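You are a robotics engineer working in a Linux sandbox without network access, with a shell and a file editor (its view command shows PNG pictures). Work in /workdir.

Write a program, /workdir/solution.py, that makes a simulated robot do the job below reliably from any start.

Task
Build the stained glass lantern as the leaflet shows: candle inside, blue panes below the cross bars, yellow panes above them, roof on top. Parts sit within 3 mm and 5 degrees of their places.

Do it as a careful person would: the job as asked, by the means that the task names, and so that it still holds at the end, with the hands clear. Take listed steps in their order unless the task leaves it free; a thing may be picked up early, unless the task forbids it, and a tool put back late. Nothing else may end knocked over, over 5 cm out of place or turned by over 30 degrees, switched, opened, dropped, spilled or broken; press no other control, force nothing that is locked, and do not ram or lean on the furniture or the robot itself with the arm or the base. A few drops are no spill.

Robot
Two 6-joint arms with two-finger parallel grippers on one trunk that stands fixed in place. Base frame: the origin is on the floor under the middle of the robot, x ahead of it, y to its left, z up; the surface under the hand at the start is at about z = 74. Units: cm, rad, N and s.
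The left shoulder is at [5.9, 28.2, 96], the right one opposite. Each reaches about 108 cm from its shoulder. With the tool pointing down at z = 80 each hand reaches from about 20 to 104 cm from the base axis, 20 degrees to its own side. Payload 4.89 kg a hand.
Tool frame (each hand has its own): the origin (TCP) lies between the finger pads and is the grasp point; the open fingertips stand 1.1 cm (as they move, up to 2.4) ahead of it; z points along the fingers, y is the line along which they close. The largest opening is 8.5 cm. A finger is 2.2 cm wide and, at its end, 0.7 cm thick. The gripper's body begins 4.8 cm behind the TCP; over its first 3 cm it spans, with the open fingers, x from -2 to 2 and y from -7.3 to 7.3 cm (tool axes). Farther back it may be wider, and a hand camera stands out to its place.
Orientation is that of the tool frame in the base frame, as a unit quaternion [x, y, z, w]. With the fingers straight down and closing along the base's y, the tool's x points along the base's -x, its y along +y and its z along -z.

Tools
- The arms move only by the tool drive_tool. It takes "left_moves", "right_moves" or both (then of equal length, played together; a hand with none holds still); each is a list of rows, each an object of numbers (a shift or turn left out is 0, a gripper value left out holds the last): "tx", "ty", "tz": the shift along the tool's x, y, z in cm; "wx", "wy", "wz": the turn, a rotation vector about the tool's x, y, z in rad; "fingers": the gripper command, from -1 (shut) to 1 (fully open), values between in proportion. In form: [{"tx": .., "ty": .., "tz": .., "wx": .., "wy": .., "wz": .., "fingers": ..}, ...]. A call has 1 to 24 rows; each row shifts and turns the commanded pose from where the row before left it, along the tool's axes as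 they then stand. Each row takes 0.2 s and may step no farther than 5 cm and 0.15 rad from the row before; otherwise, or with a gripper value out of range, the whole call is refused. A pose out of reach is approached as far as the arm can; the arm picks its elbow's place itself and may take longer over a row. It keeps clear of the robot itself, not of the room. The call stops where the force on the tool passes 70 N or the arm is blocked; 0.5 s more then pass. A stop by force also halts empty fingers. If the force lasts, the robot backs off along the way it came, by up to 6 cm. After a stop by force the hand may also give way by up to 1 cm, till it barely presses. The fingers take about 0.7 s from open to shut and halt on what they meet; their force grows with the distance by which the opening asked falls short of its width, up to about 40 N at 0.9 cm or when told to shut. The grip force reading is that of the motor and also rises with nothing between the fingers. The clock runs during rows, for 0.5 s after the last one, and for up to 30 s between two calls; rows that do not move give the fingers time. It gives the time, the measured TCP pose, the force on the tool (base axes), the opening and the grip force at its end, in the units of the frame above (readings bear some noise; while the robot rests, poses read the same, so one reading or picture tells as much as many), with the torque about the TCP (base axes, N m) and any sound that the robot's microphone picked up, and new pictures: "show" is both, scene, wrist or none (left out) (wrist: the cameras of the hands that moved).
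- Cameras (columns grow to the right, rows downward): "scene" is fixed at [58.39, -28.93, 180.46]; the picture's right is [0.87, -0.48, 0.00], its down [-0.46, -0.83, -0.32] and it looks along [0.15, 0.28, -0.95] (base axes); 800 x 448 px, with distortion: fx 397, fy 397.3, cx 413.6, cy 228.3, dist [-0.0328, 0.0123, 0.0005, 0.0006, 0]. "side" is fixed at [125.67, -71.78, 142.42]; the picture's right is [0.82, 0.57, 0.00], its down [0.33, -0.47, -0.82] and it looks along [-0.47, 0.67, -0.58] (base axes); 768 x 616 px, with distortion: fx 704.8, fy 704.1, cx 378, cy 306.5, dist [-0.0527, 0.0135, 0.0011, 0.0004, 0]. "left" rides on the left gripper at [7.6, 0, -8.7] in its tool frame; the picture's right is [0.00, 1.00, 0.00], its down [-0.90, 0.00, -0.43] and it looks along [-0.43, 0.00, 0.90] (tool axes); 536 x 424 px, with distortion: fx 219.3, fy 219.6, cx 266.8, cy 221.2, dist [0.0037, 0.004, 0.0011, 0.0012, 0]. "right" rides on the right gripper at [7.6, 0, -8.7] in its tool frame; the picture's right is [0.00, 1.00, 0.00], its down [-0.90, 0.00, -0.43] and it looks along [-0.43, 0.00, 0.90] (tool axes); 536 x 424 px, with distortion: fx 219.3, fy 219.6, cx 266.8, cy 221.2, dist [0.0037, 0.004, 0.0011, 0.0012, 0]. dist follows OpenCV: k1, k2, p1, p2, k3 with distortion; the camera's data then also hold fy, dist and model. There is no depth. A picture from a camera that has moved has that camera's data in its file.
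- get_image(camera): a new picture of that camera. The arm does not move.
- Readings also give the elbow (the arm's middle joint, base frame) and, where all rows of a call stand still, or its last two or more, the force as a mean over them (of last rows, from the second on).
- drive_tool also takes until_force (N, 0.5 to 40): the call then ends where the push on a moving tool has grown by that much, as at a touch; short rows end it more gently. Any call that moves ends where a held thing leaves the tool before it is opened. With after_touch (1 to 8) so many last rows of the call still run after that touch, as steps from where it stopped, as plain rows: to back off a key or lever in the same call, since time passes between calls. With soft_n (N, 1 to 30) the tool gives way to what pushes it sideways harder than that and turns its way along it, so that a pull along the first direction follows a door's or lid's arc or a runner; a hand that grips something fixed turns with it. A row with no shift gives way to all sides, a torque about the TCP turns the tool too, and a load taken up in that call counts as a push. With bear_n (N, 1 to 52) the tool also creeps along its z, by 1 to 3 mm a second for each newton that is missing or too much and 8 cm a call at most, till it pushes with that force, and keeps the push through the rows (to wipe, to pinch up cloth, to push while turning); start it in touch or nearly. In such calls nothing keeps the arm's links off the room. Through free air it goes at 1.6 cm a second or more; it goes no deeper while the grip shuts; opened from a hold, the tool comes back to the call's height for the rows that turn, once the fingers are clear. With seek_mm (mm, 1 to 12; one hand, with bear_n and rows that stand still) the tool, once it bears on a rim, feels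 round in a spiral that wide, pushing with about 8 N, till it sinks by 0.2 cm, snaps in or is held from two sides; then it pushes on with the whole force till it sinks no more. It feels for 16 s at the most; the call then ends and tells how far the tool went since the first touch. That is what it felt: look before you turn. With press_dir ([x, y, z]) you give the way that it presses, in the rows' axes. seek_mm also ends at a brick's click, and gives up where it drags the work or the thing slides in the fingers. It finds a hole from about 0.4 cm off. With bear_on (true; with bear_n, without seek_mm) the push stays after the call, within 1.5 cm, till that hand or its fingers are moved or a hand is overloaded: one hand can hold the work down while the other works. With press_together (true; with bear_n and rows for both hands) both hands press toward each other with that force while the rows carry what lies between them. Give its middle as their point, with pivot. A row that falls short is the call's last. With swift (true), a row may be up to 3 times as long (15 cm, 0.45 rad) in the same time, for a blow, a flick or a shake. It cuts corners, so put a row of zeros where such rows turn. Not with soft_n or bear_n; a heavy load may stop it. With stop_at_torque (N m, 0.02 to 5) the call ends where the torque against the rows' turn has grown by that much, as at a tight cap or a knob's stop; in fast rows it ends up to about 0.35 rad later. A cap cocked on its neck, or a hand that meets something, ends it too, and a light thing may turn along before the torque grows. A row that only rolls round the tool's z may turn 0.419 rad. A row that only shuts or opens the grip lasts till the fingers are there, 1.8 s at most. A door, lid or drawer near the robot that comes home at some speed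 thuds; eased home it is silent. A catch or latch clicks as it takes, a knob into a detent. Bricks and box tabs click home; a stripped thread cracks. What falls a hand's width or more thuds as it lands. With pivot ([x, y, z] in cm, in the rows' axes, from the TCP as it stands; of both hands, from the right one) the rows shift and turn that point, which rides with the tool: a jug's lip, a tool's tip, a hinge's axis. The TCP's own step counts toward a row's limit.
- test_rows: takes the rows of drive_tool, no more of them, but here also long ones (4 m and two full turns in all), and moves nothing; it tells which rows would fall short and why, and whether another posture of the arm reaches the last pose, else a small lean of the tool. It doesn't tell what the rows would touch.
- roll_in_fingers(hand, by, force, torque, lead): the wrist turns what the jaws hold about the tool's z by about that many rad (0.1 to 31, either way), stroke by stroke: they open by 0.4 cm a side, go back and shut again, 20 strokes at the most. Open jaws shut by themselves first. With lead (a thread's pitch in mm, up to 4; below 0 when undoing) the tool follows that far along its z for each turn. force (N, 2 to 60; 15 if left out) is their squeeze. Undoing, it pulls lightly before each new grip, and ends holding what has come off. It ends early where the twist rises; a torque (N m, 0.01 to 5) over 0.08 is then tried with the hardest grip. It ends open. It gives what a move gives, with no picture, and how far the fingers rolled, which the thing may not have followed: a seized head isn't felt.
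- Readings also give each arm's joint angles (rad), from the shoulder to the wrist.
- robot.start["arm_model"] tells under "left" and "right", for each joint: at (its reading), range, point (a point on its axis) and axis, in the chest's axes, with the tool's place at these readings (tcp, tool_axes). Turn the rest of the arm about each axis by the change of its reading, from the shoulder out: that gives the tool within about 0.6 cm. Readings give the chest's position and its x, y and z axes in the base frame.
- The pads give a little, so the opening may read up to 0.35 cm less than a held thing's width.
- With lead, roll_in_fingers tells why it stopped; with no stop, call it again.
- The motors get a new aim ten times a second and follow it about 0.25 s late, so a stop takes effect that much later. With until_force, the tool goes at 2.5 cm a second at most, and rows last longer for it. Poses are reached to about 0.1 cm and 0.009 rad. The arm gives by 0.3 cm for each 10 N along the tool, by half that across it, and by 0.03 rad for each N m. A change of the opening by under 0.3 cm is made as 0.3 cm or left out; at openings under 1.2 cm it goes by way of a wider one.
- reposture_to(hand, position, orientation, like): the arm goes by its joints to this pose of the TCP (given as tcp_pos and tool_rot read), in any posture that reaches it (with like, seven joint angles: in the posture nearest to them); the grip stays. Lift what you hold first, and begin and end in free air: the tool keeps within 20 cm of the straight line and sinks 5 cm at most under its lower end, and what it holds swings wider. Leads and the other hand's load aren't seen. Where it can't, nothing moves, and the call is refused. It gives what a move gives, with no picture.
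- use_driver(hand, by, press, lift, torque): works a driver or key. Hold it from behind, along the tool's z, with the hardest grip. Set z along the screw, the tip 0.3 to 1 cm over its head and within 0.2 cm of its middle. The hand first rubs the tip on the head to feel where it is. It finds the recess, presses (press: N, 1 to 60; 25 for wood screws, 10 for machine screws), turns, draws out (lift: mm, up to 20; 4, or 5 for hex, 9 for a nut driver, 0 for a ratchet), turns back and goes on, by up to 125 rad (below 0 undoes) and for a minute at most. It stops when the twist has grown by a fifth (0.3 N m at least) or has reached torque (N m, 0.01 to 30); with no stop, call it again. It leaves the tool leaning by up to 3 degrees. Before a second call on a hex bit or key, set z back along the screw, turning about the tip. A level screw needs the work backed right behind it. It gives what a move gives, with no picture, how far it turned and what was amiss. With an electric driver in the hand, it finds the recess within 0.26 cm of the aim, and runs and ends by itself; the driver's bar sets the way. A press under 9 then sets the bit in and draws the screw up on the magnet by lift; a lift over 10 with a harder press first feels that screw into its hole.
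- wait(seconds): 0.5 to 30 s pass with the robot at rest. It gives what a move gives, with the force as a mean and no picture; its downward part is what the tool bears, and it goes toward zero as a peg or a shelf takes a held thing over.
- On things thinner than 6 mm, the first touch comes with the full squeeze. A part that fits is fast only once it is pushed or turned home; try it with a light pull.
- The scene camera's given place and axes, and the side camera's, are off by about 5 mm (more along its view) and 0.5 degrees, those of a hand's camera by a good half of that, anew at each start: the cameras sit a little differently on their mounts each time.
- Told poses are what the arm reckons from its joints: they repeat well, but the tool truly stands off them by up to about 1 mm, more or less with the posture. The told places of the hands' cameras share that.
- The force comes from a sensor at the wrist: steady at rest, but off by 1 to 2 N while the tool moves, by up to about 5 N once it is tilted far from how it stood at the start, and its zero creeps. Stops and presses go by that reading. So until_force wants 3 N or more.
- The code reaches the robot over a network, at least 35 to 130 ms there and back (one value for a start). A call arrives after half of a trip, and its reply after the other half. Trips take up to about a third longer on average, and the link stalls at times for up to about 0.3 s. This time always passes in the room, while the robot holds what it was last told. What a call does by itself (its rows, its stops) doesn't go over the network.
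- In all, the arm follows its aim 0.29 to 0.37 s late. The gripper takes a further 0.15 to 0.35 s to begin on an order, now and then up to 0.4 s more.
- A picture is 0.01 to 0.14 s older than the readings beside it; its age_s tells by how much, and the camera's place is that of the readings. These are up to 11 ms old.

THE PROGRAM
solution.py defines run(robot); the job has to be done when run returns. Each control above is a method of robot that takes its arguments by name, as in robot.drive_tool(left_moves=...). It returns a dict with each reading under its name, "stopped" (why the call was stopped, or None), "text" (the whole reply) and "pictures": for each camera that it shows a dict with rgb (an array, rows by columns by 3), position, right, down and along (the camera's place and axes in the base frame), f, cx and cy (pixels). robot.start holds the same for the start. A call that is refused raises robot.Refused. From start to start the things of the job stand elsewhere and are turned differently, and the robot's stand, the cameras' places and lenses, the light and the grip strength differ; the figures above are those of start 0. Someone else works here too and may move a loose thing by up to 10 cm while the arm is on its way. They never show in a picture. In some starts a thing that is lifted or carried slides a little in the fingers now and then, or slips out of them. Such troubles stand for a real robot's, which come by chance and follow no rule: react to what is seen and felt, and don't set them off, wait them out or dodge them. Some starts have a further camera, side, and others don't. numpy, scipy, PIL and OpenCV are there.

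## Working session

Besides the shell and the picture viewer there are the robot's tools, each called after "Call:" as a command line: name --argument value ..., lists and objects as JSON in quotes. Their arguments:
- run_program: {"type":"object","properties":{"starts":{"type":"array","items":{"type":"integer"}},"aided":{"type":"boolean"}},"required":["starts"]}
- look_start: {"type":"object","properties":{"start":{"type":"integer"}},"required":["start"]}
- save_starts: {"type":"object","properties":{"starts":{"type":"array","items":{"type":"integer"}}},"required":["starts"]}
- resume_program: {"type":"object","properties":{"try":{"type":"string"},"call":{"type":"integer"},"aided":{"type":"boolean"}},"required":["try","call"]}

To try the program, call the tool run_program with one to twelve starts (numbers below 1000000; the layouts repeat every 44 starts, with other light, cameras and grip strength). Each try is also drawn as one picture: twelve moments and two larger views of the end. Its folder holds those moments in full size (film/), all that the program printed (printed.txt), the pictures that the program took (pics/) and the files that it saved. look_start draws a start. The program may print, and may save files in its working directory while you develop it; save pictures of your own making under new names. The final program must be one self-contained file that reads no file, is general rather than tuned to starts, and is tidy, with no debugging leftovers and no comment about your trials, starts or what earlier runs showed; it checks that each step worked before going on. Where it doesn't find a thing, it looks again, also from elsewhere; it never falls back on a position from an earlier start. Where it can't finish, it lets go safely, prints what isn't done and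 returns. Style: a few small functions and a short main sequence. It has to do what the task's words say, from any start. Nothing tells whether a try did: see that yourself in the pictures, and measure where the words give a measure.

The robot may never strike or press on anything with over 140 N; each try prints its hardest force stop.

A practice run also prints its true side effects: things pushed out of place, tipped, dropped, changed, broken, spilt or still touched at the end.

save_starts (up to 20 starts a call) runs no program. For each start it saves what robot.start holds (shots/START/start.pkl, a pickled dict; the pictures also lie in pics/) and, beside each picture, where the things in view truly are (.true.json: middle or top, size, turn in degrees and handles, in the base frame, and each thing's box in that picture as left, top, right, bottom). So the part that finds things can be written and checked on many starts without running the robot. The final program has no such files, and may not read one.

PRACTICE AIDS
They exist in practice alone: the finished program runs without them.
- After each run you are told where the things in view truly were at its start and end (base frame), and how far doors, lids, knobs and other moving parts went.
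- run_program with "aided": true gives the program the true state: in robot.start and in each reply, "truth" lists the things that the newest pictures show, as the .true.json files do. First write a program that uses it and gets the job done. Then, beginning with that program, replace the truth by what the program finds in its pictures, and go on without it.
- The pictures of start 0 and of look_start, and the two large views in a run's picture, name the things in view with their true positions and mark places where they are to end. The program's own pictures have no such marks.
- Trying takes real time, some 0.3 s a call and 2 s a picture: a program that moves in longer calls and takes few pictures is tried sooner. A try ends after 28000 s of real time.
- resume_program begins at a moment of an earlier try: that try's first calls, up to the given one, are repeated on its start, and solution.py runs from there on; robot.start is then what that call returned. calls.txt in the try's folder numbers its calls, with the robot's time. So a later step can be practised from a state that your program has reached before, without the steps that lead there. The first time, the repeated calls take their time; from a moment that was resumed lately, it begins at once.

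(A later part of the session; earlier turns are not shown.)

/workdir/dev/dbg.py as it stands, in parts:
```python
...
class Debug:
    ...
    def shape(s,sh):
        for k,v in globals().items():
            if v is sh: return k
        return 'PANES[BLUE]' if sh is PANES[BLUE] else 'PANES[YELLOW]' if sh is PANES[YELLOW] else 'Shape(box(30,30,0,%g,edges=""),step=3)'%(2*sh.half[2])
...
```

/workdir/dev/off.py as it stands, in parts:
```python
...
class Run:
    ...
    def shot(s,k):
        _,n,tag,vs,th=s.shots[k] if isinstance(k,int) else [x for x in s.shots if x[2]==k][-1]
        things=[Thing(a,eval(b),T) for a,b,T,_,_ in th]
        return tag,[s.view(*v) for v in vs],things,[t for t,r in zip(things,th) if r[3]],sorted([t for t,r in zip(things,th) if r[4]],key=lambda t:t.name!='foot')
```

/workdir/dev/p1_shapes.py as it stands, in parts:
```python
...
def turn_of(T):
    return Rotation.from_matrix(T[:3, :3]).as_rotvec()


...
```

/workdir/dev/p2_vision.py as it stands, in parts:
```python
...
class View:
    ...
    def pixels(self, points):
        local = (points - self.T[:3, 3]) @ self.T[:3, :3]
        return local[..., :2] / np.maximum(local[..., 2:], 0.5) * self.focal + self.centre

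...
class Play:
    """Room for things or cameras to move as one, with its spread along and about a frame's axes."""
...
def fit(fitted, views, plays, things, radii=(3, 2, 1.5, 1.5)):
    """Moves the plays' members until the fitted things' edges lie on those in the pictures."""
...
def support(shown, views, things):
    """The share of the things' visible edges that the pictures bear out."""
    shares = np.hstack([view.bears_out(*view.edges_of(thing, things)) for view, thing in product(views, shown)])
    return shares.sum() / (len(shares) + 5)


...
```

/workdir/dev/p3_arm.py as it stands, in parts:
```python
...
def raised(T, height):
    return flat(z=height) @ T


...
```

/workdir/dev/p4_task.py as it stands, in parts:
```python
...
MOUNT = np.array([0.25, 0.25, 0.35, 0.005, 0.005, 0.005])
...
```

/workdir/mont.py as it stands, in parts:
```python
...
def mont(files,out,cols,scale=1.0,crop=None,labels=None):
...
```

```bash
cd /workdir/runs; for s in 9 12; do echo == $s; grep -E "SETBACK|pressed roof|seated roof|lowered roof" 013_start$s/out.txt; grep -c lowered 013_start$s/out.txt; grep -E "pressed" 013_start$s/out.txt | awk '{print $2,$3,$4,$5}' | tr '\n' ';'; echo; done; ls 013_start9; cat /workdir/dev/off.py /workdir/dev/dbg.py
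```

```text
== 9
430 986s c185 SETBACK the cross bar is not where it was
602 1382s c246   lowered roof left 0.17 of 1.15 [0 0] 4 [ 0.2  0.3 -1.1]
606 1390s c246   pressed roof left 0.48 4 [0.6 0.3 1.4] 
607 1392s c246   pressed roof left 0.48 10 [0.  0.2 1.7] 
608 1395s c246   pressed roof left 0.48 20 [-0.3 -0.1  3.8] 
610 1396s c246   seated roof 
19
152s c118 pressed sleeve;203s c120 pressed candle;257s c123 pressed post;313s c129 pressed post;363s c131 pressed post;418s c135 pressed post;477s c140 pressed blue;569s c148 pressed blue;680s c156 pressed blue;794s c166 pressed blue;851s c172 pressed cross;909s c178 pressed cross;969s c183 pressed cross;1114s c220 pressed cross;1175s c227 pressed yellow;1230s c232 pressed yellow;1286s c237 pressed yellow;1342s c243 pressed yellow;1390s c246 pressed roof;1392s c246 pressed roof;1395s c246 pressed roof;
== 12
36 87s c110 SETBACK the foot is not where it was
656 1542s c239   lowered roof left 0.20 of 1.15 [0 0] 4 [ 0.4  0.5 -2.1]
660 1550s c239   pressed roof left 0.42 4 [-0.1  0.7  0.4] 
661 1552s c239   pressed roof left 0.42 10 [-0.2  0.1  0.6] 
662 1555s c239   pressed roof left 0.42 20 [0.1 0.3 0.4] 
664 1556s c239   seated roof 
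21
234s c135 pressed sleeve;294s c138 pressed candle;353s c141 pressed post;405s c145 pressed post;458s c148 pressed post;511s c151 pressed post;608s c159 pressed blue;705s c167 pressed blue;802s c176 pressed blue;936s c186 pressed blue;993s c192 pressed cross;1052s c196 pressed cross;1145s c204 pressed cross;1242s c214 pressed cross;1299s c219 pressed yellow;1354s c224 pressed yellow;1407s c228 pressed yellow;1500s c235 pressed yellow;1550s c239 pressed roof;1552s c239 pressed roof;1555s c239 pressed roof;
calls.txt
film
film.png
log.pkl
out.txt
pics
printed.txt
solution.py
"""offline helpers"""
import pickle,glob,sys,os,time
sys.path.append('/workdir'); from mont import mont
D='/workdir/dev/'
for f in sorted(glob.glob(D+'p[0-9]_*.py')): exec(compile(open(f).read(),f,'exec'))
np.set_printoptions(precision=3,suppress=True,linewidth=200)
class FA:
    def __init__(s,side): s.side=side; s.mount=np.eye(4); s.tone=None
def mkT(p,R): T=np.eye(4); T[:3,:3]=R; T[:3,3]=p; return T
def oldviews(run):
    L=pickle.load(open(glob.glob(f'/workdir/runs/{run}/log.pkl')[0],'rb')); arms={s:FA(s) for s in('left','right')}; V=[]
    for l in L:
        hands=[Thing('hand',gripper(round(min(8.5,l['w']),1)),mkT(l['p'],l['R']))]
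        if l.get('other'): hands.append(Thing('hand',gripper(round(min(8.5,l['other'][2]),1)),mkT(*l['other'][:2])))
        v=View(l['pic'],arms[l['side']],hands); v.truth=l['truth']; v.tag=l['tag']; V.append(v)
    return V
def overlay(v,shown,things=(),s=3,pad=12,gain=1.2,full=False,hand=False):
    P=[v.edges_of(t,things)[0] for t in shown]
    if hand: P+=[carry(h.T,h.shape.points) for h in v.hands]
    uv=v.pixels(np.vstack(P)); uv=uv[v.within(uv,0)]
    if full or not len(uv): lo,hi=np.array([0,0]),v.size
    else: lo=np.maximum(0,uv.min(0)-pad).astype(int); hi=np.minimum(v.size,uv.max(0)+pad).astype(int)
    s=min(s,900/(hi-lo).max())
    im=cv2.resize(v.rgb[lo[1]:hi[1],lo[0]:hi[0]],None,fx=s,fy=s,interpolation=cv2.INTER_CUBIC); im=np.ascontiguousarray(np.clip(im*gain,0,255).astype(np.uint8))
    for p in (uv-lo+.5)*s-.5: cv2.circle(im,(int(round(p[0])),int(round(p[1]))),1 if s>2 else 0,(0,255,0),-1)
    return im
import json
from PIL import Image
class NODBG:
    verbose=True
    def note(s,*a):
        f=lambda x: np.array2string(x,precision=3 if np.abs(x).max(initial=0)<1 else 2) if isinstance(x,np.ndarray) else ('['+' '.join(map(f,x))+']' if isinstance(x,(list,tuple)) else str(x))
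        if s.verbose: print(*map(f,a))
    def __getattr__(s,k): return lambda *a,**k: None
DBG=NODBG()
def records(run):
    d=glob.glob(f'/workdir/runs/{run}')[0]; R=[]
    with open(d+'/log.pkl','rb') as f:
        while True:
            try: R.append(pickle.load(f))
            except Exception: break
    return d,R
class Run:
    def __init__(s,run):
        s.d,s.R=records(run); s.arms={k:FA(k) for k in('left','right')}; s.raw={r[1]:r for r in s.R if r[0]=='view'}; s.shots=[r for r in s.R if r[0]=='shot']
        s.truth=next((r[5] for r in s.raw.values() if r[5]),None)
    def view(s,n,T=None,wood=None):
        _,n,side,pic,hands,truth=s.raw[n]
        f=sorted(glob.glob(f'{s.d}/pics/*_{side}.png'),key=lambda p:int(os.path.basename(p).split('_')[0]))[1+[k for k,r in s.raw.items() if r[2]==side].index(n)]
        v=View(dict(pic,rgb=np.array(Image.open(f).convert('RGB'))),s.arms[side],[Thing('hand',gripper(round(min(max(o,0),8.5),1)),H) for H,o in hands])
        v.n,v.truth=n,truth
        if T is not None: v.T=T; v.arm.mount=inv(v.told)@T
        if wood is not None: v.arm.wood=wood
        return v
    def shot(s,k):
        _,n,tag,vs,th=s.shots[k] if isinstance(k,int) else [x for x in s.shots if x[2]==k][-1]
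        things=[Thing(a,eval(b),T) for a,b,T,_,_ in th]
        return tag,[s.view(*v) for v in vs],things,[t for t,r in zip(things,th) if r[3]],sorted([t for t,r in zip(things,th) if r[4]],key=lambda t:t.name!='foot')
import pickle, time, traceback
class Debug:
    def __init__(s):
        s.out=open('out.txt','w',buffering=1); s.log=open('log.pkl','wb'); s.n=0; s.t=0; s.c0=time.process_time(); s.truth=None
        np.set_printoptions(precision=2,suppress=True,linewidth=250)
    def wrap(s,robot):
        class P:
            def __getattr__(_,k):
                f=getattr(robot,k)
                if not callable(f) or k=='Refused': return f
                def g(**a):
                    r=f(**a); s.n+=1; s.t=r.get('t',s.t); s.truth=r.get('truth') or s.truth; return r
                return g
        return P()
    def note(s,*a):
        f=lambda x: np.array2string(x,precision=3 if np.abs(x).max(initial=0)<1 else 2) if isinstance(x,np.ndarray) else ('['+' '.join(map(f,x))+']' if isinstance(x,(list,tuple)) else str(x))
        print('%d %.0fs c%.0f'%(s.n,s.t,time.process_time()-s.c0),*map(f,a),file=s.out)
    def put(s,x): pickle.dump(x,s.log); s.log.flush()
    def view(s,v,pic):
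        v.n=s.n
        s.put(('view',s.n,v.arm.side,{k:x for k,x in pic.items() if k!='rgb'},[(h.T,o) for h,o in zip(v.hands,(v.arm.opening,v.arm.other.opening))],pic and s.truth))
    def drive(s,arm,rep,opt):
        miss=arm.T[:3,3]-arm.aim[:3,3]
        extra=[l for l in rep['text'].split('\n') if not l.startswith(('left_','right_','chest','t:','left joints','right joints')) and 'changed by as much' not in l]
        if opt or rep['stopped'] or extra or norm(miss)>.2: s.note('   drive',arm.side[0],arm.T[:3,3],'miss',miss,'F',arm.force,'w',arm.opening,'STOP' if rep['stopped'] else '',*[e[:260] for e in extra])
    def shot(s,tag,views,shown,bench):
        th=bench.things+[t for t in shown if t not in bench.things]
        s.put(('shot',s.n,tag,[(v.n,v.T,v.arm.wood) for v in views],[(t.name,s.shape(t.shape),t.T,t in shown,t in bench.lantern) for t in th]))
    def error(s,t):
        c=[np.array(x['centre']) for x in s.truth or [] if x['name'].split()[-1]==t.name.split()[-1]]
        m=t.middle
        e=min((m-x for x in c),key=norm,default=None)
        return ['ERR',e] if e is not None and norm(e)<2 else ''
    def shape(s,sh):
        for k,v in globals().items():
            if v is sh: return k
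        return 'PANES[BLUE]' if sh is PANES[BLUE] else 'PANES[YELLOW]' if sh is PANES[YELLOW] else 'Shape(box(30,30,0,%g,edges=""),step=3)'%(2*sh.half[2])
DBG=Debug()
```

View /workdir/runs/013_start9/film.png

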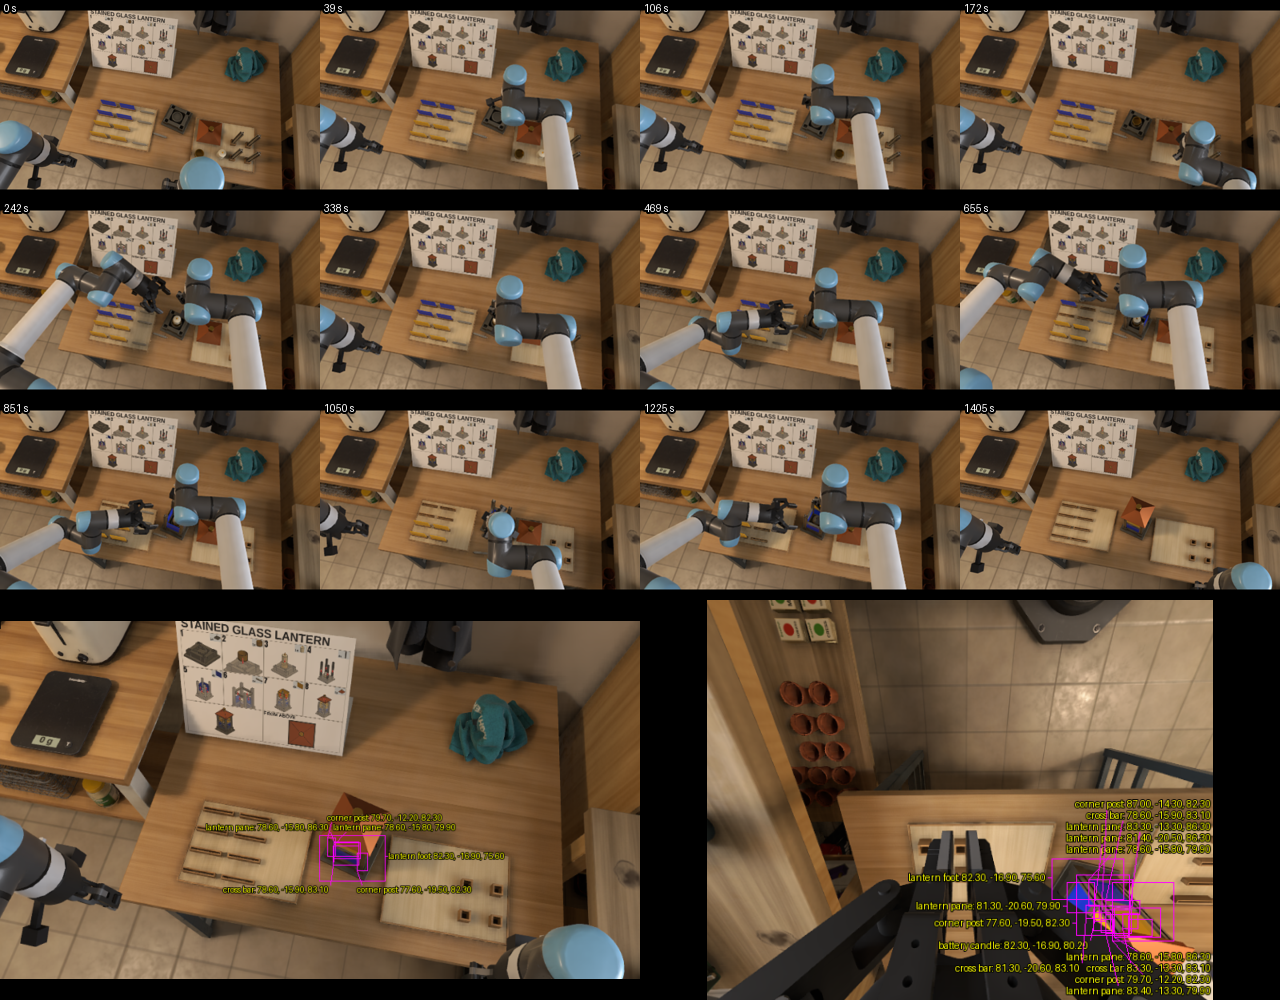

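```bash
cd /workdir/runs; tail -32 013_start9/out.txt | cut -c1-260; grep "pressed" 013_start9/out.txt | cut -c1-100 | head -20; cat /workdir/dev/sv.py
```

```text
580 1335s c243    grip right 1.3 -> 1.29 F [1.1 0.2 0.9]
582 1338s c243    grip right 0 -> 0.0 F [0.7 0.7 0.2]
583 1342s c243    drive r [ 78.47 -16.17  91.34] miss [-0.013  0.087  0.841] F [0.9 0.6 1.7] w 0.0 STOP
583 1342s c243   pressed yellow pane left -0.06 4 [0.9 0.6 1.7] [ERR [-0.137 -0.167 -0.   ]]
585 1343s c243   seated yellow pane [ERR [-0.037 -0.167 -0.   ]]
587 1350s c243    drive l [55.96 25.82 99.89] miss [ 0.221  0.592 -0.11 ] F [ 0.4 -1.1  1.2] w 8.52 
587 1350s c243 install roof [ 80.96 -32.64  77.75] to [ 0.    0.   14.65]
590 1356s c244    grip right 4.2 -> 4.17 F [ 0.5  0.2 -0.2]
591 1356s c244     best_fit [0.589 0.549 0.546 0.548 0.457]
591 1356s c244   locate roof s 0.59 0.59 at [ 80.93 -32.5   77.75] moved [-0.027  0.134 -0.   ] 0.007 
592 1358s c244    settle miss [ 0.031  0.022 -0.017] 0
593 1361s c244    drive r [ 81.   -32.49  81.35] miss [ 0.071  0.012 -0.017] F [0.8 0.5 0.8] w 4.17 
594 1363s c244    grip right 0 -> 2.19 F [0.1 0.7 0.9]
598 1375s c245    drive l [84.04 -5.83 90.65] miss [-0.092  0.105  0.244] F [ 0.  -0.6  4.6] w 8.52 
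600 1375s c246     best_fit [0.554 0.514 0.328 0.508 0.484]
600 1375s c246   side s 0.55 [0.141 0.033 0.135]
600 1375s c246     best_fit [0.617 0.529 0.313 0.396 0.232 0.171 0.466 0.202 0.095]
600 1375s c246   measure roof s 0.62 [-0.015  0.002  0.091] [0.005]  [ERR [-0.076 -0.027 -0.   ]]
601 1378s c246    settle miss [-0.015  0.001 -0.031] 0
602 1382s c246    drive r [ 82.24 -16.97  95.66] miss [-0.02 -0.03  1.07] F [ 0.2  0.3 -1.1] w 2.19 STOP
602 1382s c246   lowered roof left 0.17 of 1.15 [0 0] 4 [ 0.2  0.3 -1.1]
603 1384s c246    grip right 3.19 -> 3.21 F [0.2 0.2 1. ]
605 1387s c246    grip right 0.79 -> 0.75 F [ 0.5 -0.2  0.2]
606 1390s c246    drive r [ 82.26 -16.98  97.8 ] miss [-0.   -0.04  1.38] F [0.6 0.3 1.4] w 0.75 STOP
606 1390s c246   pressed roof left 0.48 4 [0.6 0.3 1.4] 
607 1392s c246    drive r [ 82.28 -16.96  97.8 ] miss [ 0.02 -0.02  1.38] F [0.  0.2 1.7] w 0.75 STOP
607 1392s c246   pressed roof left 0.48 10 [0.  0.2 1.7] 
608 1395s c246    drive r [ 82.29 -16.94  97.8 ] miss [ 0.03 -0.    1.38] F [-0.3 -0.1  3.8] w 0.75 STOP
608 1395s c246   pressed roof left 0.48 20 [-0.3 -0.1  3.8] 
610 1396s c246   seated roof 
612 1402s c246    drive l [55.87 25.76 99.89] miss [ 0.131  0.532 -0.11 ] F [-0.2 -0.2  0.9] w 8.52 
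613 1405s c246 END
67 152s c118   pressed sleeve left 0.05 4 [0.4 0.1 1.2] [ERR [-0.178 -0.033 -0.   ]]
89 203s c120   pressed candle left 0.02 4 [ 0.2 -0.2  2. ] [ERR [-0.08  -0.032 -0.   ]]
115 257s c123   pressed post left -0.01 4 [0.6 0.1 1.3] [ERR [-0.154 -0.018  0.   ]]
138 313s c129   pressed post left -0.02 4 [0.2 0.2 1.3] [ERR [-0.068 -0.004 -0.   ]]
162 363s c131   pressed post left -0.01 4 [ 0.  -0.2  1.4] [ERR [-0.16  -0.019  0.   ]]
187 418s c135   pressed post left -0.03 4 [0.1 0.1 1.1] [ERR [-0.026 -0.001 -0.   ]]
212 477s c140   pressed blue pane left -0.04 4 [0.  0.5 1.5] 
247 569s c148   pressed blue pane left -0.02 4 [0.4 0.4 1.4] [ERR [-0.177  0.022  0.   ]]
294 680s c156   pressed blue pane left -0.02 4 [1.2 0.9 1. ] [ERR [-0.119  0.03  -0.   ]]
344 794s c166   pressed blue pane left -0.04 4 [0.2 0.5 1.3] [ERR [-0.065 -0.162 -0.   ]]
370 851s c172   pressed cross bar left -0.03 4 [0.6 0.2 1.8] 
394 909s c178   pressed cross bar left -0.02 4 [ 0.2 -0.2  0.8] [ERR [-0.144  0.027  0.   ]]
422 969s c183   pressed cross bar left -0.03 4 [0.5 0.7 1.3] [ERR [-0.042  0.057 -0.   ]]
483 1114s c220   pressed cross bar left -0.02 4 [ 0.2 -0.1  1.3] [ERR [-0.066 -0.073 -0.   ]]
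510 1175s c227   pressed yellow pane left -0.05 4 [0.4 0.3 1.3] 
534 1230s c232   pressed yellow pane left -0.02 4 [0.3 0.2 1.1] [ERR [-0.226 -0.043  0.   ]]
559 1286s c237   pressed yellow pane left -0.01 4 [0.2 0.1 1.2] [ERR [-0.033  0.05  -0.   ]]
583 1342s c243   pressed yellow pane left -0.06 4 [0.9 0.6 1.7] [ERR [-0.137 -0.167 -0.   ]]
606 1390s c246   pressed roof left 0.48 4 [0.6 0.3 1.4] 
607 1392s c246   pressed roof left 0.48 10 [0.  0.2 1.7] 
"""show shots: run:call,call  (overlay)"""
from off import *
ims=[];labs=[]
for a in sys.argv[1:]:
    run,ns=a.split(':'); r=Run(run.replace('_','_start'))
    for n in ns.split(','):
        k=[i for i,s in enumerate(r.shots) if s[1]==int(n)][-1]
        tag,V,things,shown,lan=r.shot(k)
        for v in V[-3:]:
            ims.append(overlay(v,shown,things,s=float(os.environ.get('S',3)),pad=int(os.environ.get('P',25)))); labs.append(f'{run} {v.n} {tag} {v.arm.side}')
mont(ims,'/tmp/a.png',min(int(os.environ.get('C',2)),len(ims)),1,labels=labs)
```

```bash
cd /workdir/dev; S=4 P=40 python sv.py 013_9:600,610; python - <<'E'
from off import *
r=Run('013_start9')
tag,V,th,sh,lan=r.shot('seated roof'); v=V[0]
roof=sh[0]; print(roof.T)
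# refit the roof's height relative to lantern in that view
frame=[t for t in lan if t.name in('foot','post')]
fit(frame,[v],[Play([v],MOUNT*.6)],th); print(support(frame,[v],th))
b=roof.T
for dz in (0,.2,.4,.6):
    roof.T=raised(b,dz); s0=support([roof],[v],th); fit([roof],[v],[Play([roof],[.02,.02,.3,.02,.02,.02],roof.T)],th); print(dz,round(s0,2),(inv(b)@roof.T)[:3,3],turn_of(inv(b)@roof.T),support([roof],[v],th))
E
```

```text
[[  0.964   0.268   0.     82.224]
 [ -0.268   0.964   0.    -16.927]
 [  0.     -0.      1.     88.65 ]
 [  0.      0.      0.      1.   ]]
0.5803949383326258
0 0.26 [-0.027 -0.018  0.136] [ 0.005  0.001 -0.002] 0.5858014076947224
0.2 0.47 [-0.027 -0.018  0.137] [ 0.005  0.001 -0.002] 0.5853968379993351
0.4 0.16 [-0.026 -0.017  0.14 ] [ 0.004  0.003 -0.002] 0.5833404137587866
0.6 0.09 [ 0.027 -0.003  0.442] [-0.015 -0.029 -0.006] 0.299931268057589
```

View /tmp/a.png

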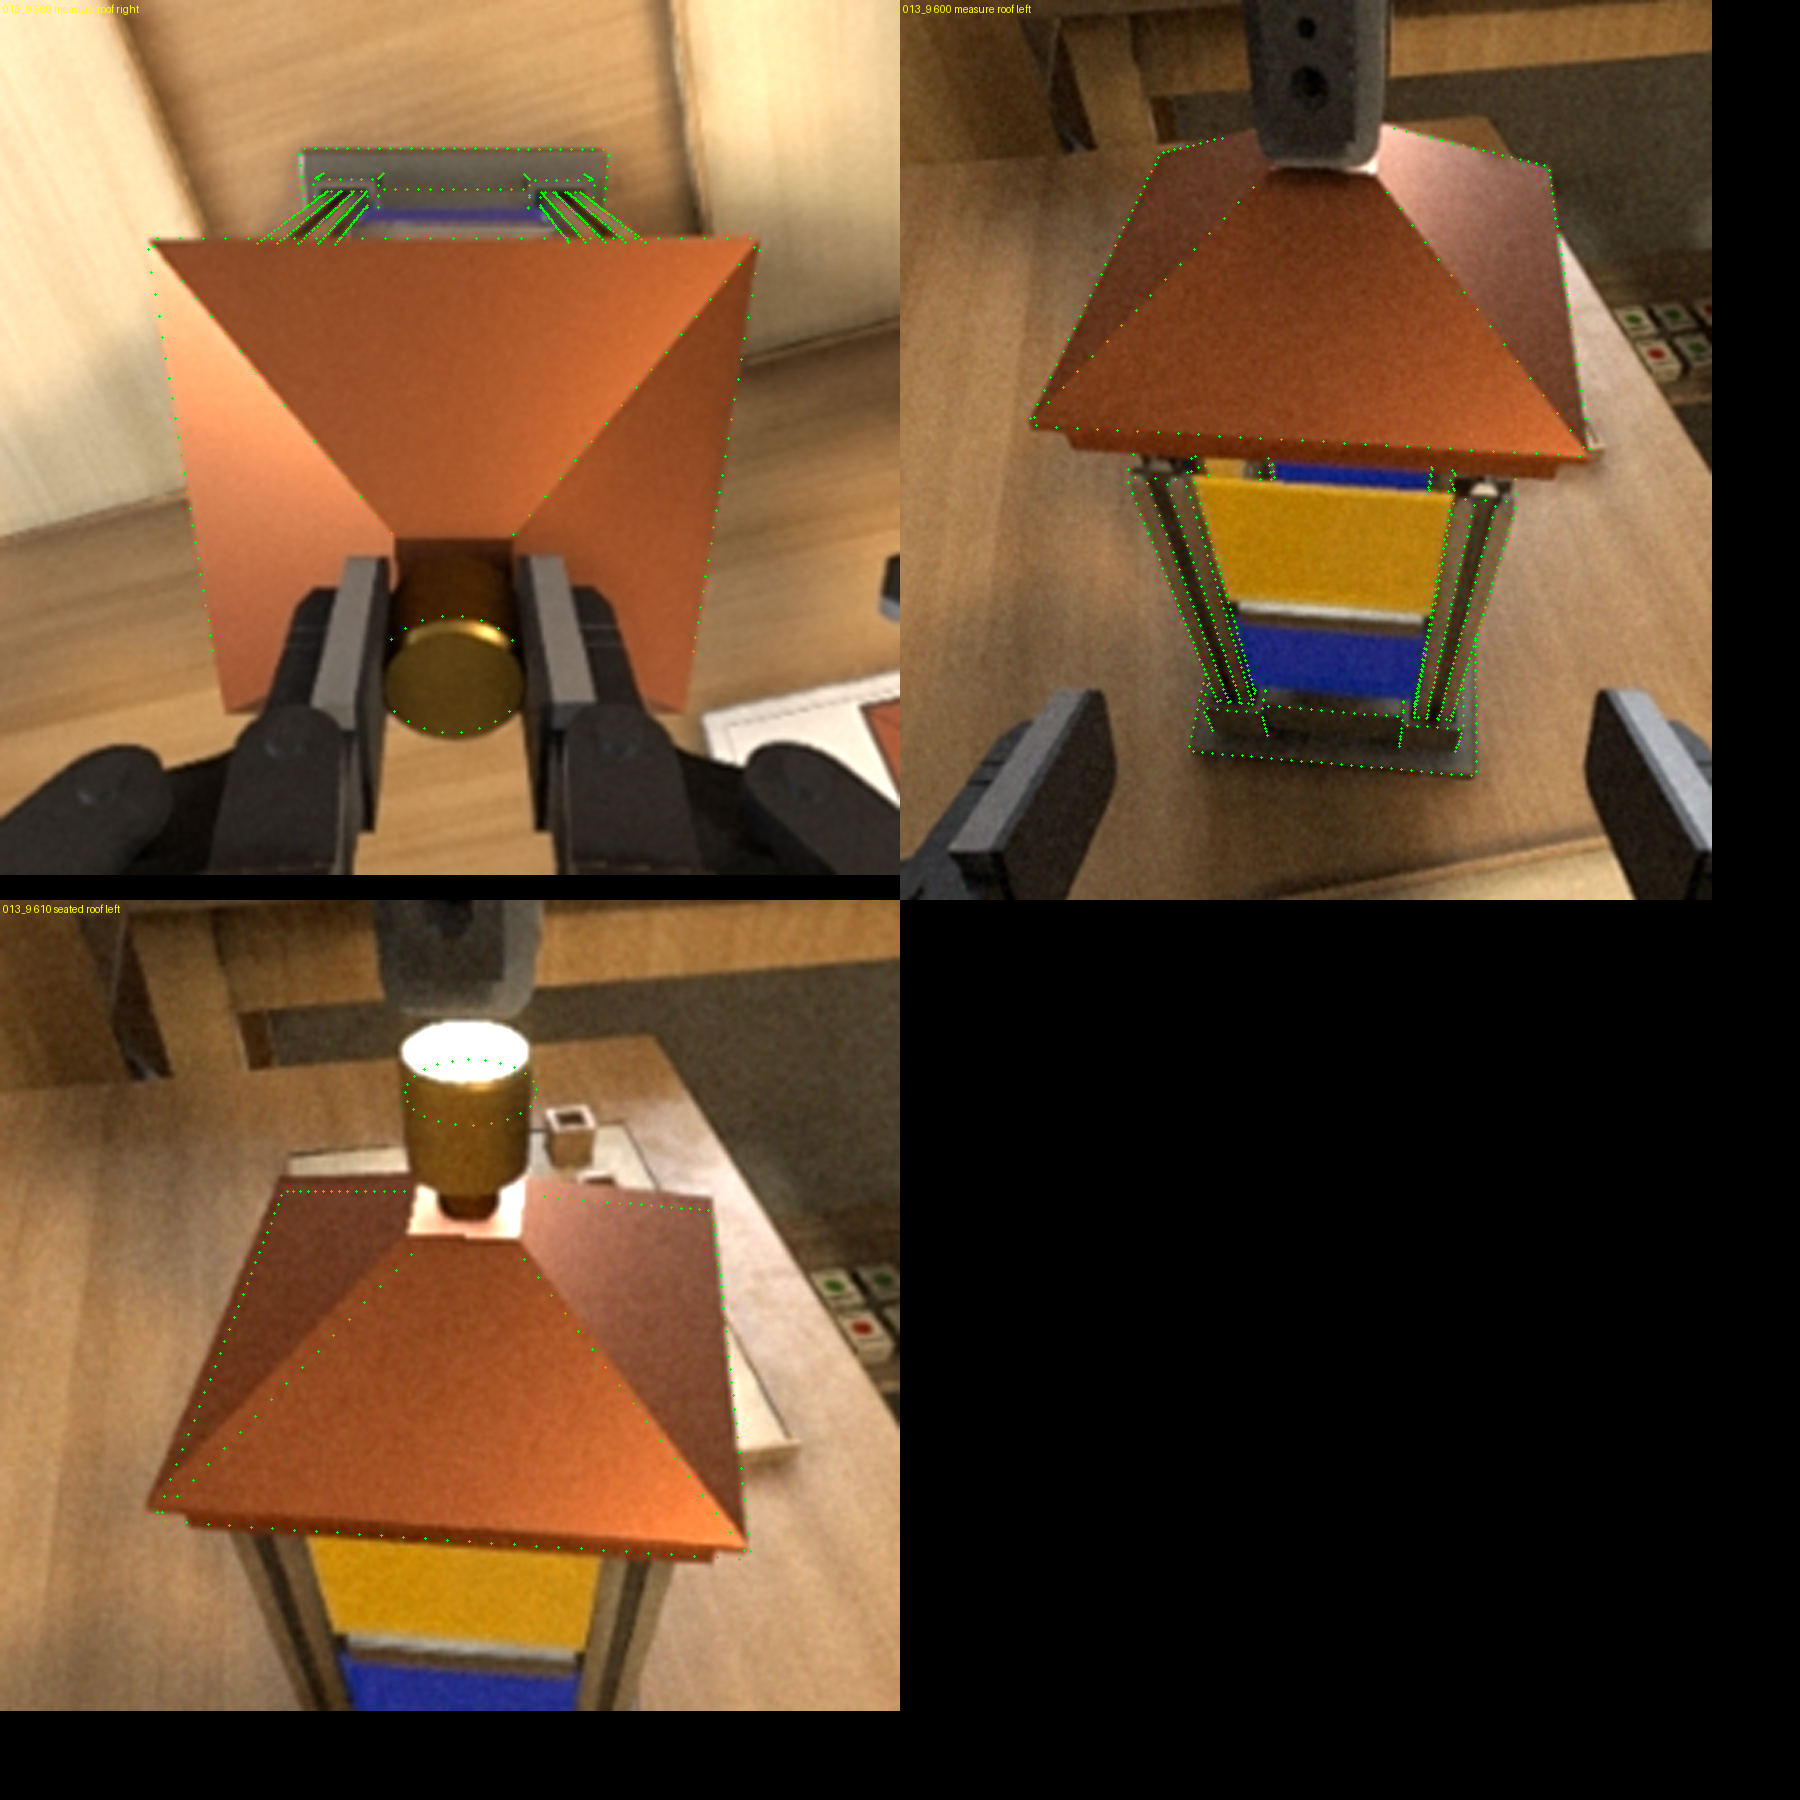

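```bash
cd /workdir/runs; for s in 1 5 8 23; do echo == $s; grep -E "DROP|FELL|SETBACK|Error" 013_start$s/out.txt | cut -c1-220; done; cat ../dev/e5_body.py
```

```text
== 1
181 408s c130 DROP blue pane from [84.57  0.95 90.2 ] 6 16
186 416s c130 FELL {'name': 'lantern pane', 'centre': [83.5, -1.1, 75.1], 'size': [6.9, 0.3, 5.4], 'yaw': -152.0, 'tilt': 79, 'foot_top_z': [74.1, 76.2]}
212 466s c136 DROP blue pane from [75.7  -4.54 94.42] 9 13
217 476s c136 FELL {'name': 'lantern pane', 'centre': [76.4, -7.2, 76.5], 'size': [6.9, 0.3, 5.4], 'yaw': -97.0, 'tilt': 27, 'foot_top_z': [74.0, 78.9]}
241 520s c140 DROP cross bar from [84.16 -3.83 91.65] 12 17
246 530s c140 FELL {'name': 'cross bar', 'centre': [83.0, -4.9, 74.5], 'size': [6.9, 0.9, 1.0], 'yaw': -177.0, 'tilt': 0, 'foot_top_z': [74.0, 75.0]}
274 583s c146 DROP cross bar from [75.12  0.82 86.42] 5 19
279 592s c146 FELL {'name': 'cross bar', 'centre': [75.7, 1.3, 75.1], 'size': [6.9, 0.9, 1.0], 'yaw': -9.0, 'tilt': 0, 'foot_top_z': [74.6, 75.6]}
302 632s c151 DROP yellow pane from [72.28 10.78 93.26] 5 16
307 640s c151 FELL {'name': 'lantern pane', 'centre': [71.5, 12.4, 76.1], 'size': [6.9, 0.3, 5.4], 'yaw': -90.0, 'tilt': 58, 'foot_top_z': [74.6, 77.7]}
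329 685s c154 DROP yellow pane from [75.95 10.47 89.45] 4 14
334 694s c154 FELL {'name': 'lantern pane', 'centre': [75.6, 14.0, 77.3], 'size': [6.9, 0.3, 5.4], 'yaw': -96.0, 'tilt': 0, 'foot_top_z': [74.6, 80.0]}
356 737s c156 DROP roof from [ 83.04 -24.33  94.86] 4 10
== 5
41 138s c97 DROP sleeve from [78.63 -7.96 80.67] 3 6
46 146s c97 FELL {'name': 'candle sleeve', 'centre': [78.1, -9.5, 78.6], 'size': [4.0, 4.0, 2.8], 'yaw': -92.0, 'tilt': 0, 'foot_top_z': [77.2, 80.0]}
67 187s c99 DROP candle from [78.19 -8.09 84.84] 6 10
72 196s c99 FELL {'name': 'battery candle', 'centre': [79.4, -10.7, 81.9], 'size': [3.4, 3.4, 6.4], 'yaw': -103.0, 'tilt': 58, 'foot_top_z': [78.2, 85.6]}
93 238s c101 DROP post from [ 86.18 -29.93  93.19] 3 14
98 250s c101 FELL {'name': 'corner post', 'centre': [93.5, -32.2, 75.3], 'size': [1.4, 1.4, 15.0], 'yaw': -87.0, 'tilt': 95, 'foot_top_z': [74.0, 76.6]}
119 292s c103 DROP post from [ 74.77 -25.57  86.39] 1 12
124 301s c103 FELL {'name': 'corner post', 'centre': [71.1, -24.9, 75.3], 'size': [1.4, 1.4, 15.0], 'yaw': 10.0, 'tilt': 90, 'foot_top_z': [74.6, 76.0]}
149 349s c108 DROP post from [ 75.48 -18.89  89.35] 3 10
154 358s c108 FELL {'name': 'corner post', 'centre': [72.3, -13.3, 75.4], 'size': [1.4, 1.4, 15.0], 'yaw': -164.0, 'tilt': 95, 'foot_top_z': [74.0, 76.8]}
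172 384s c110 SETBACK the cross bar is not where it was
181 404s c112 DROP roof from [ 82.34 -23.31  86.48] 0 8
== 8
70 198s c103 DROP sleeve from [ 80.36 -34.96  80.67] 2 9
75 207s c103 FELL {'name': 'candle sleeve', 'centre': [80.0, -36.5, 76.2], 'size': [4.0, 4.0, 2.8], 'yaw': -120.0, 'tilt': 7, 'foot_top_z': [74.5, 77.9]}
95 242s c105 DROP candle from [ 84.17 -28.87  83.65] 6 9
100 250s c105 FELL {'name': 'battery candle', 'centre': [88.8, -33.6, 75.7], 'size': [3.4, 3.4, 6.4], 'yaw': -99.0, 'tilt': 90, 'foot_top_z': [73.4, 78.0]}
121 288s c107 DROP post from [ 86.38 -29.96  87.18] 6 11
126 296s c107 FELL {'name': 'corner post', 'centre': [83.6, -32.9, 77.2], 'size': [1.4, 1.4, 15.0], 'yaw': 171.0, 'tilt': 75, 'foot_top_z': [74.5, 79.9]}
147 335s c109 DROP post from [ 82.17 -30.98  88.01] 8 13
152 344s c109 FELL {'name': 'corner post', 'centre': [76.9, -26.9, 74.7], 'size': [1.4, 1.4, 15.0], 'yaw': -158.0, 'tilt': 90, 'foot_top_z': [74.0, 75.4]}
173 382s c112 DROP post from [ 79.48 -42.9   86.89] 3 10
178 389s c112 FELL {'name': 'corner post', 'centre': [79.2, -40.9, 77.5], 'size': [1.4, 1.4, 15.0], 'yaw': -101.0, 'tilt': 72, 'foot_top_z': [74.5, 80.5]}
198 428s c113 DROP blue pane from [85.59 -2.54 87.01] 7 24
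203 438s c113 FELL {'name': 'lantern pane', 'centre': [86.9, -3.1, 76.1], 'size': [6.9, 0.3, 5.4], 'yaw': -90.0, 'tilt': 58, 'foot_top_z': [74.6, 77.7]}
225 477s c115 DROP cross bar from [ 83.92 -17.85  84.28] 9 24
230 486s c115 FELL {'name': 'cross bar', 'centre': [83.7, -17.9, 74.5], 'size': [6.9, 0.9, 1.0], 'yaw': -170.0, 'tilt': 0, 'foot_top_z': [74.0, 75.0]}
251 523s c117 DROP roof from [ 88.29 -38.64  86.14] 1 8
== 23
71 211s c114 DROP sleeve from [ 80.3  -15.87  80.33] 2 5
76 221s c114 FELL {'name': 'candle sleeve', 'centre': [78.4, -20.1, 76.3], 'size': [4.0, 4.0, 2.8], 'yaw': 125.0, 'tilt': 2, 'foot_top_z': [74.8, 77.8]}
97 259s c115 DROP candle from [ 77.6  -21.75  84.14] 3 8
102 268s c116 FELL {'name': 'battery candle', 'centre': [75.5, -25.0, 77.8], 'size': [3.4, 3.4, 6.4], 'yaw': 79.0, 'tilt': 0, 'foot_top_z': [74.6, 81.0]}
123 308s c118 DROP post from [ 86.56 -39.16  90.02] 1 14
128 318s c118 FELL {'name': 'corner post', 'centre': [94.0, -41.9, 75.4], 'size': [1.4, 1.4, 15.0], 'yaw': -92.0, 'tilt': 96, 'foot_top_z': [74.0, 76.9]}
149 355s c120 DROP post from [ 79.71 -21.49  88.45] 4 9
154 363s c120 FELL {'name': 'corner post', 'centre': [78.0, -31.8, 75.3], 'size': [1.4, 1.4, 15.0], 'yaw': 11.0, 'tilt': 90, 'foot_top_z': [74.6, 76.0]}
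177 406s c124 DROP post from [ 82.42 -43.7   85.98] 2 15
182 416s c124 FELL {'name': 'corner post', 'centre': [85.9, -40.3, 75.5], 'size': [1.4, 1.4, 15.0], 'yaw': -180.0, 'tilt': 89, 'foot_top_z': [74.6, 76.3]}
205 458s c125 DROP cross bar from [81.12 -0.67 82.83] 2 12
210 468s c126 FELL {'name': 'cross bar', 'centre': [81.1, 0.4, 75.3], 'size': [6.9, 0.9, 1.0], 'yaw': -64.0, 'tilt': 4, 'foot_top_z': [74.6, 76.1]}
232 504s c127 DROP roof from [ 82.41 -15.3   92.21] 3 6
_full=run
def drop(bench,seat,rnd):
    arm=bench.right; bench.park(bench.left)
    listed=lambda p: seat.name=='roof' or 'cross' not in seat.name and 'pane' not in seat.name or min(norm(x['centre']-p.middle) for x in arm.robot.start['truth'])<1
    parts=[p for p in bench.loose(seat.name) if listed(p)]
    wanted=lambda g: g.T[2,2]<-.9 and g.cost<2
    parts=[p for p in parts if any(map(wanted,takes(bench,arm,p)))]
    if not parts: return DBG.note('cannot',seat.name)
    part=parts[rnd.integers(len(parts))]; pick(bench,arm,part,wanted)
    tg=min((seat.T@flat(yaw=y) for y in np.arange(0,6.28,KINDS[seat.name].turn or .5)),key=lambda T:abs(split(bench.foot.T@T@inv(arm.hold))[5]))
    goal=bench.foot.T@tg@flat(z=seat.entry-seat.T[2,3]+1.5)@inv(arm.hold)
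    P=[arm.aim]
    for T in arm.route(goal): P+=between(P[-1],T,3.5)
    P=P[:25]; k=int((len(P)-1)*rnd.uniform(0.05,.75))
    rows=[dict(zip(("tx","ty","tz","wx","wy","wz"),map(float,(*s[:3,3],*turn_of(s))))) for s in (inv(a)@b for a,b in zip(P,P[1:]))]
    rows[k]['fingers']=2*(arm.width+1.5)/OPEN-1
    old=[t.middle for t in bench.things if t is not part]+FELL
    arm.held=None; bench.things.remove(part)
    arm.read(arm.robot.drive_tool(right_moves=rows)); arm.aim=arm.T
    at=carry(P[min(k+2,len(P)-1)]@arm.hold,part.shape.middle); DBG.note('DROP',seat.name,'from',at,k,len(rows)); at[2]=TABLE+1
    arm.move(raised(arm.aim,max(2,TABLE+24-arm.aim[2,3])),2); arm.robot.wait(seconds=2)
    V=[close_look(arm,at,28,0)]
    c=[x for x in DBG.truth if x['name'].split()[-1]==seat.name.split()[-1] and min(norm(np.subtract(x['centre'],o)) for o in old)>.7]
    if c:
        x=min(c,key=lambda x:norm(x['centre']-at)); at=np.array(x['centre']); FELL.append(at); DBG.note('FELL',x)
    if at[2]<73: return
    if at[1]>5: bench.park(arm); arm=bench.left; V=[]
    for yaw,slant in ((-1.2,0),(-1.4,.25),(0,.25),(0,0),(1.2,0),(1.4,.25)):
        try: V.append(close_look(arm,at,18 if seat.name in('post','roof') else 15,yaw,slant))
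        except Setback as e: DBG.note(e)
    mark=Thing(seat.name,part.shape,flat(*at)@pose(-part.shape.middle))
    DBG.shot('fallen '+seat.name,V,[mark],bench)
    bench.add('surroundings',flat(*at[:2],TABLE),Shape(box(2,2,0,at[2]-TABLE+1.5,edges=""),step=1))
def run(robot):
    s=which(robot)
    if s in FULL: return _full(robot)
    bench=Bench(robot); rnd=np.random.default_rng(s); persist(bench,fetch_foot)
    seats=[seat for step in LEAFLET for seat in step]
    if s in BUILT:
        for seat in seats[:6]: persist(bench,install,seat)
    for i in ((6,7,10,11,14,15,18) if s in BUILT else (0,1,2,3,4,6,10,18)):
        try: drop(bench,seats[i],rnd)
        except Setback as e:
            DBG.note('SETBACK',e)
            if bench.right.held: clear_hands(bench)
    for arm in (bench.left,bench.right): bench.park(arm)
    DBG.shot('overview',overview(bench),[],bench)
FELL=[]; FULL=(4,7,9,12); BUILT=(1,14,20)
```

```bash
cd /workdir/dev; cat > fv.py <<'E'
from off import *
ims=[];labs=[]
for run in sys.argv[1:]:
    r=Run('013_start'+run)
    for k,s in enumerate(r.shots):
        if s[2].startswith('fallen'):
            tag,V,things,shown,lan=r.shot(k)
            for v in (V[-4],V[-1]):
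                c=v.pixels(shown[0].middle); h=int(75+shown[0].shape.radius*7)
                im=cv2.getRectSubPix(v.rgb,(2*h,2*h),tuple(map(float,c))); ims.append(cv2.resize(im,(300,300),interpolation=cv2.INTER_CUBIC).clip(0,255).astype(np.uint8)); labs.append(f'{run} k{k} {tag[7:]}')
mont(ims,'/tmp/a.png',6,1,labels=labs)
E
python fv.py 1 5
```

```text
(no output)
```

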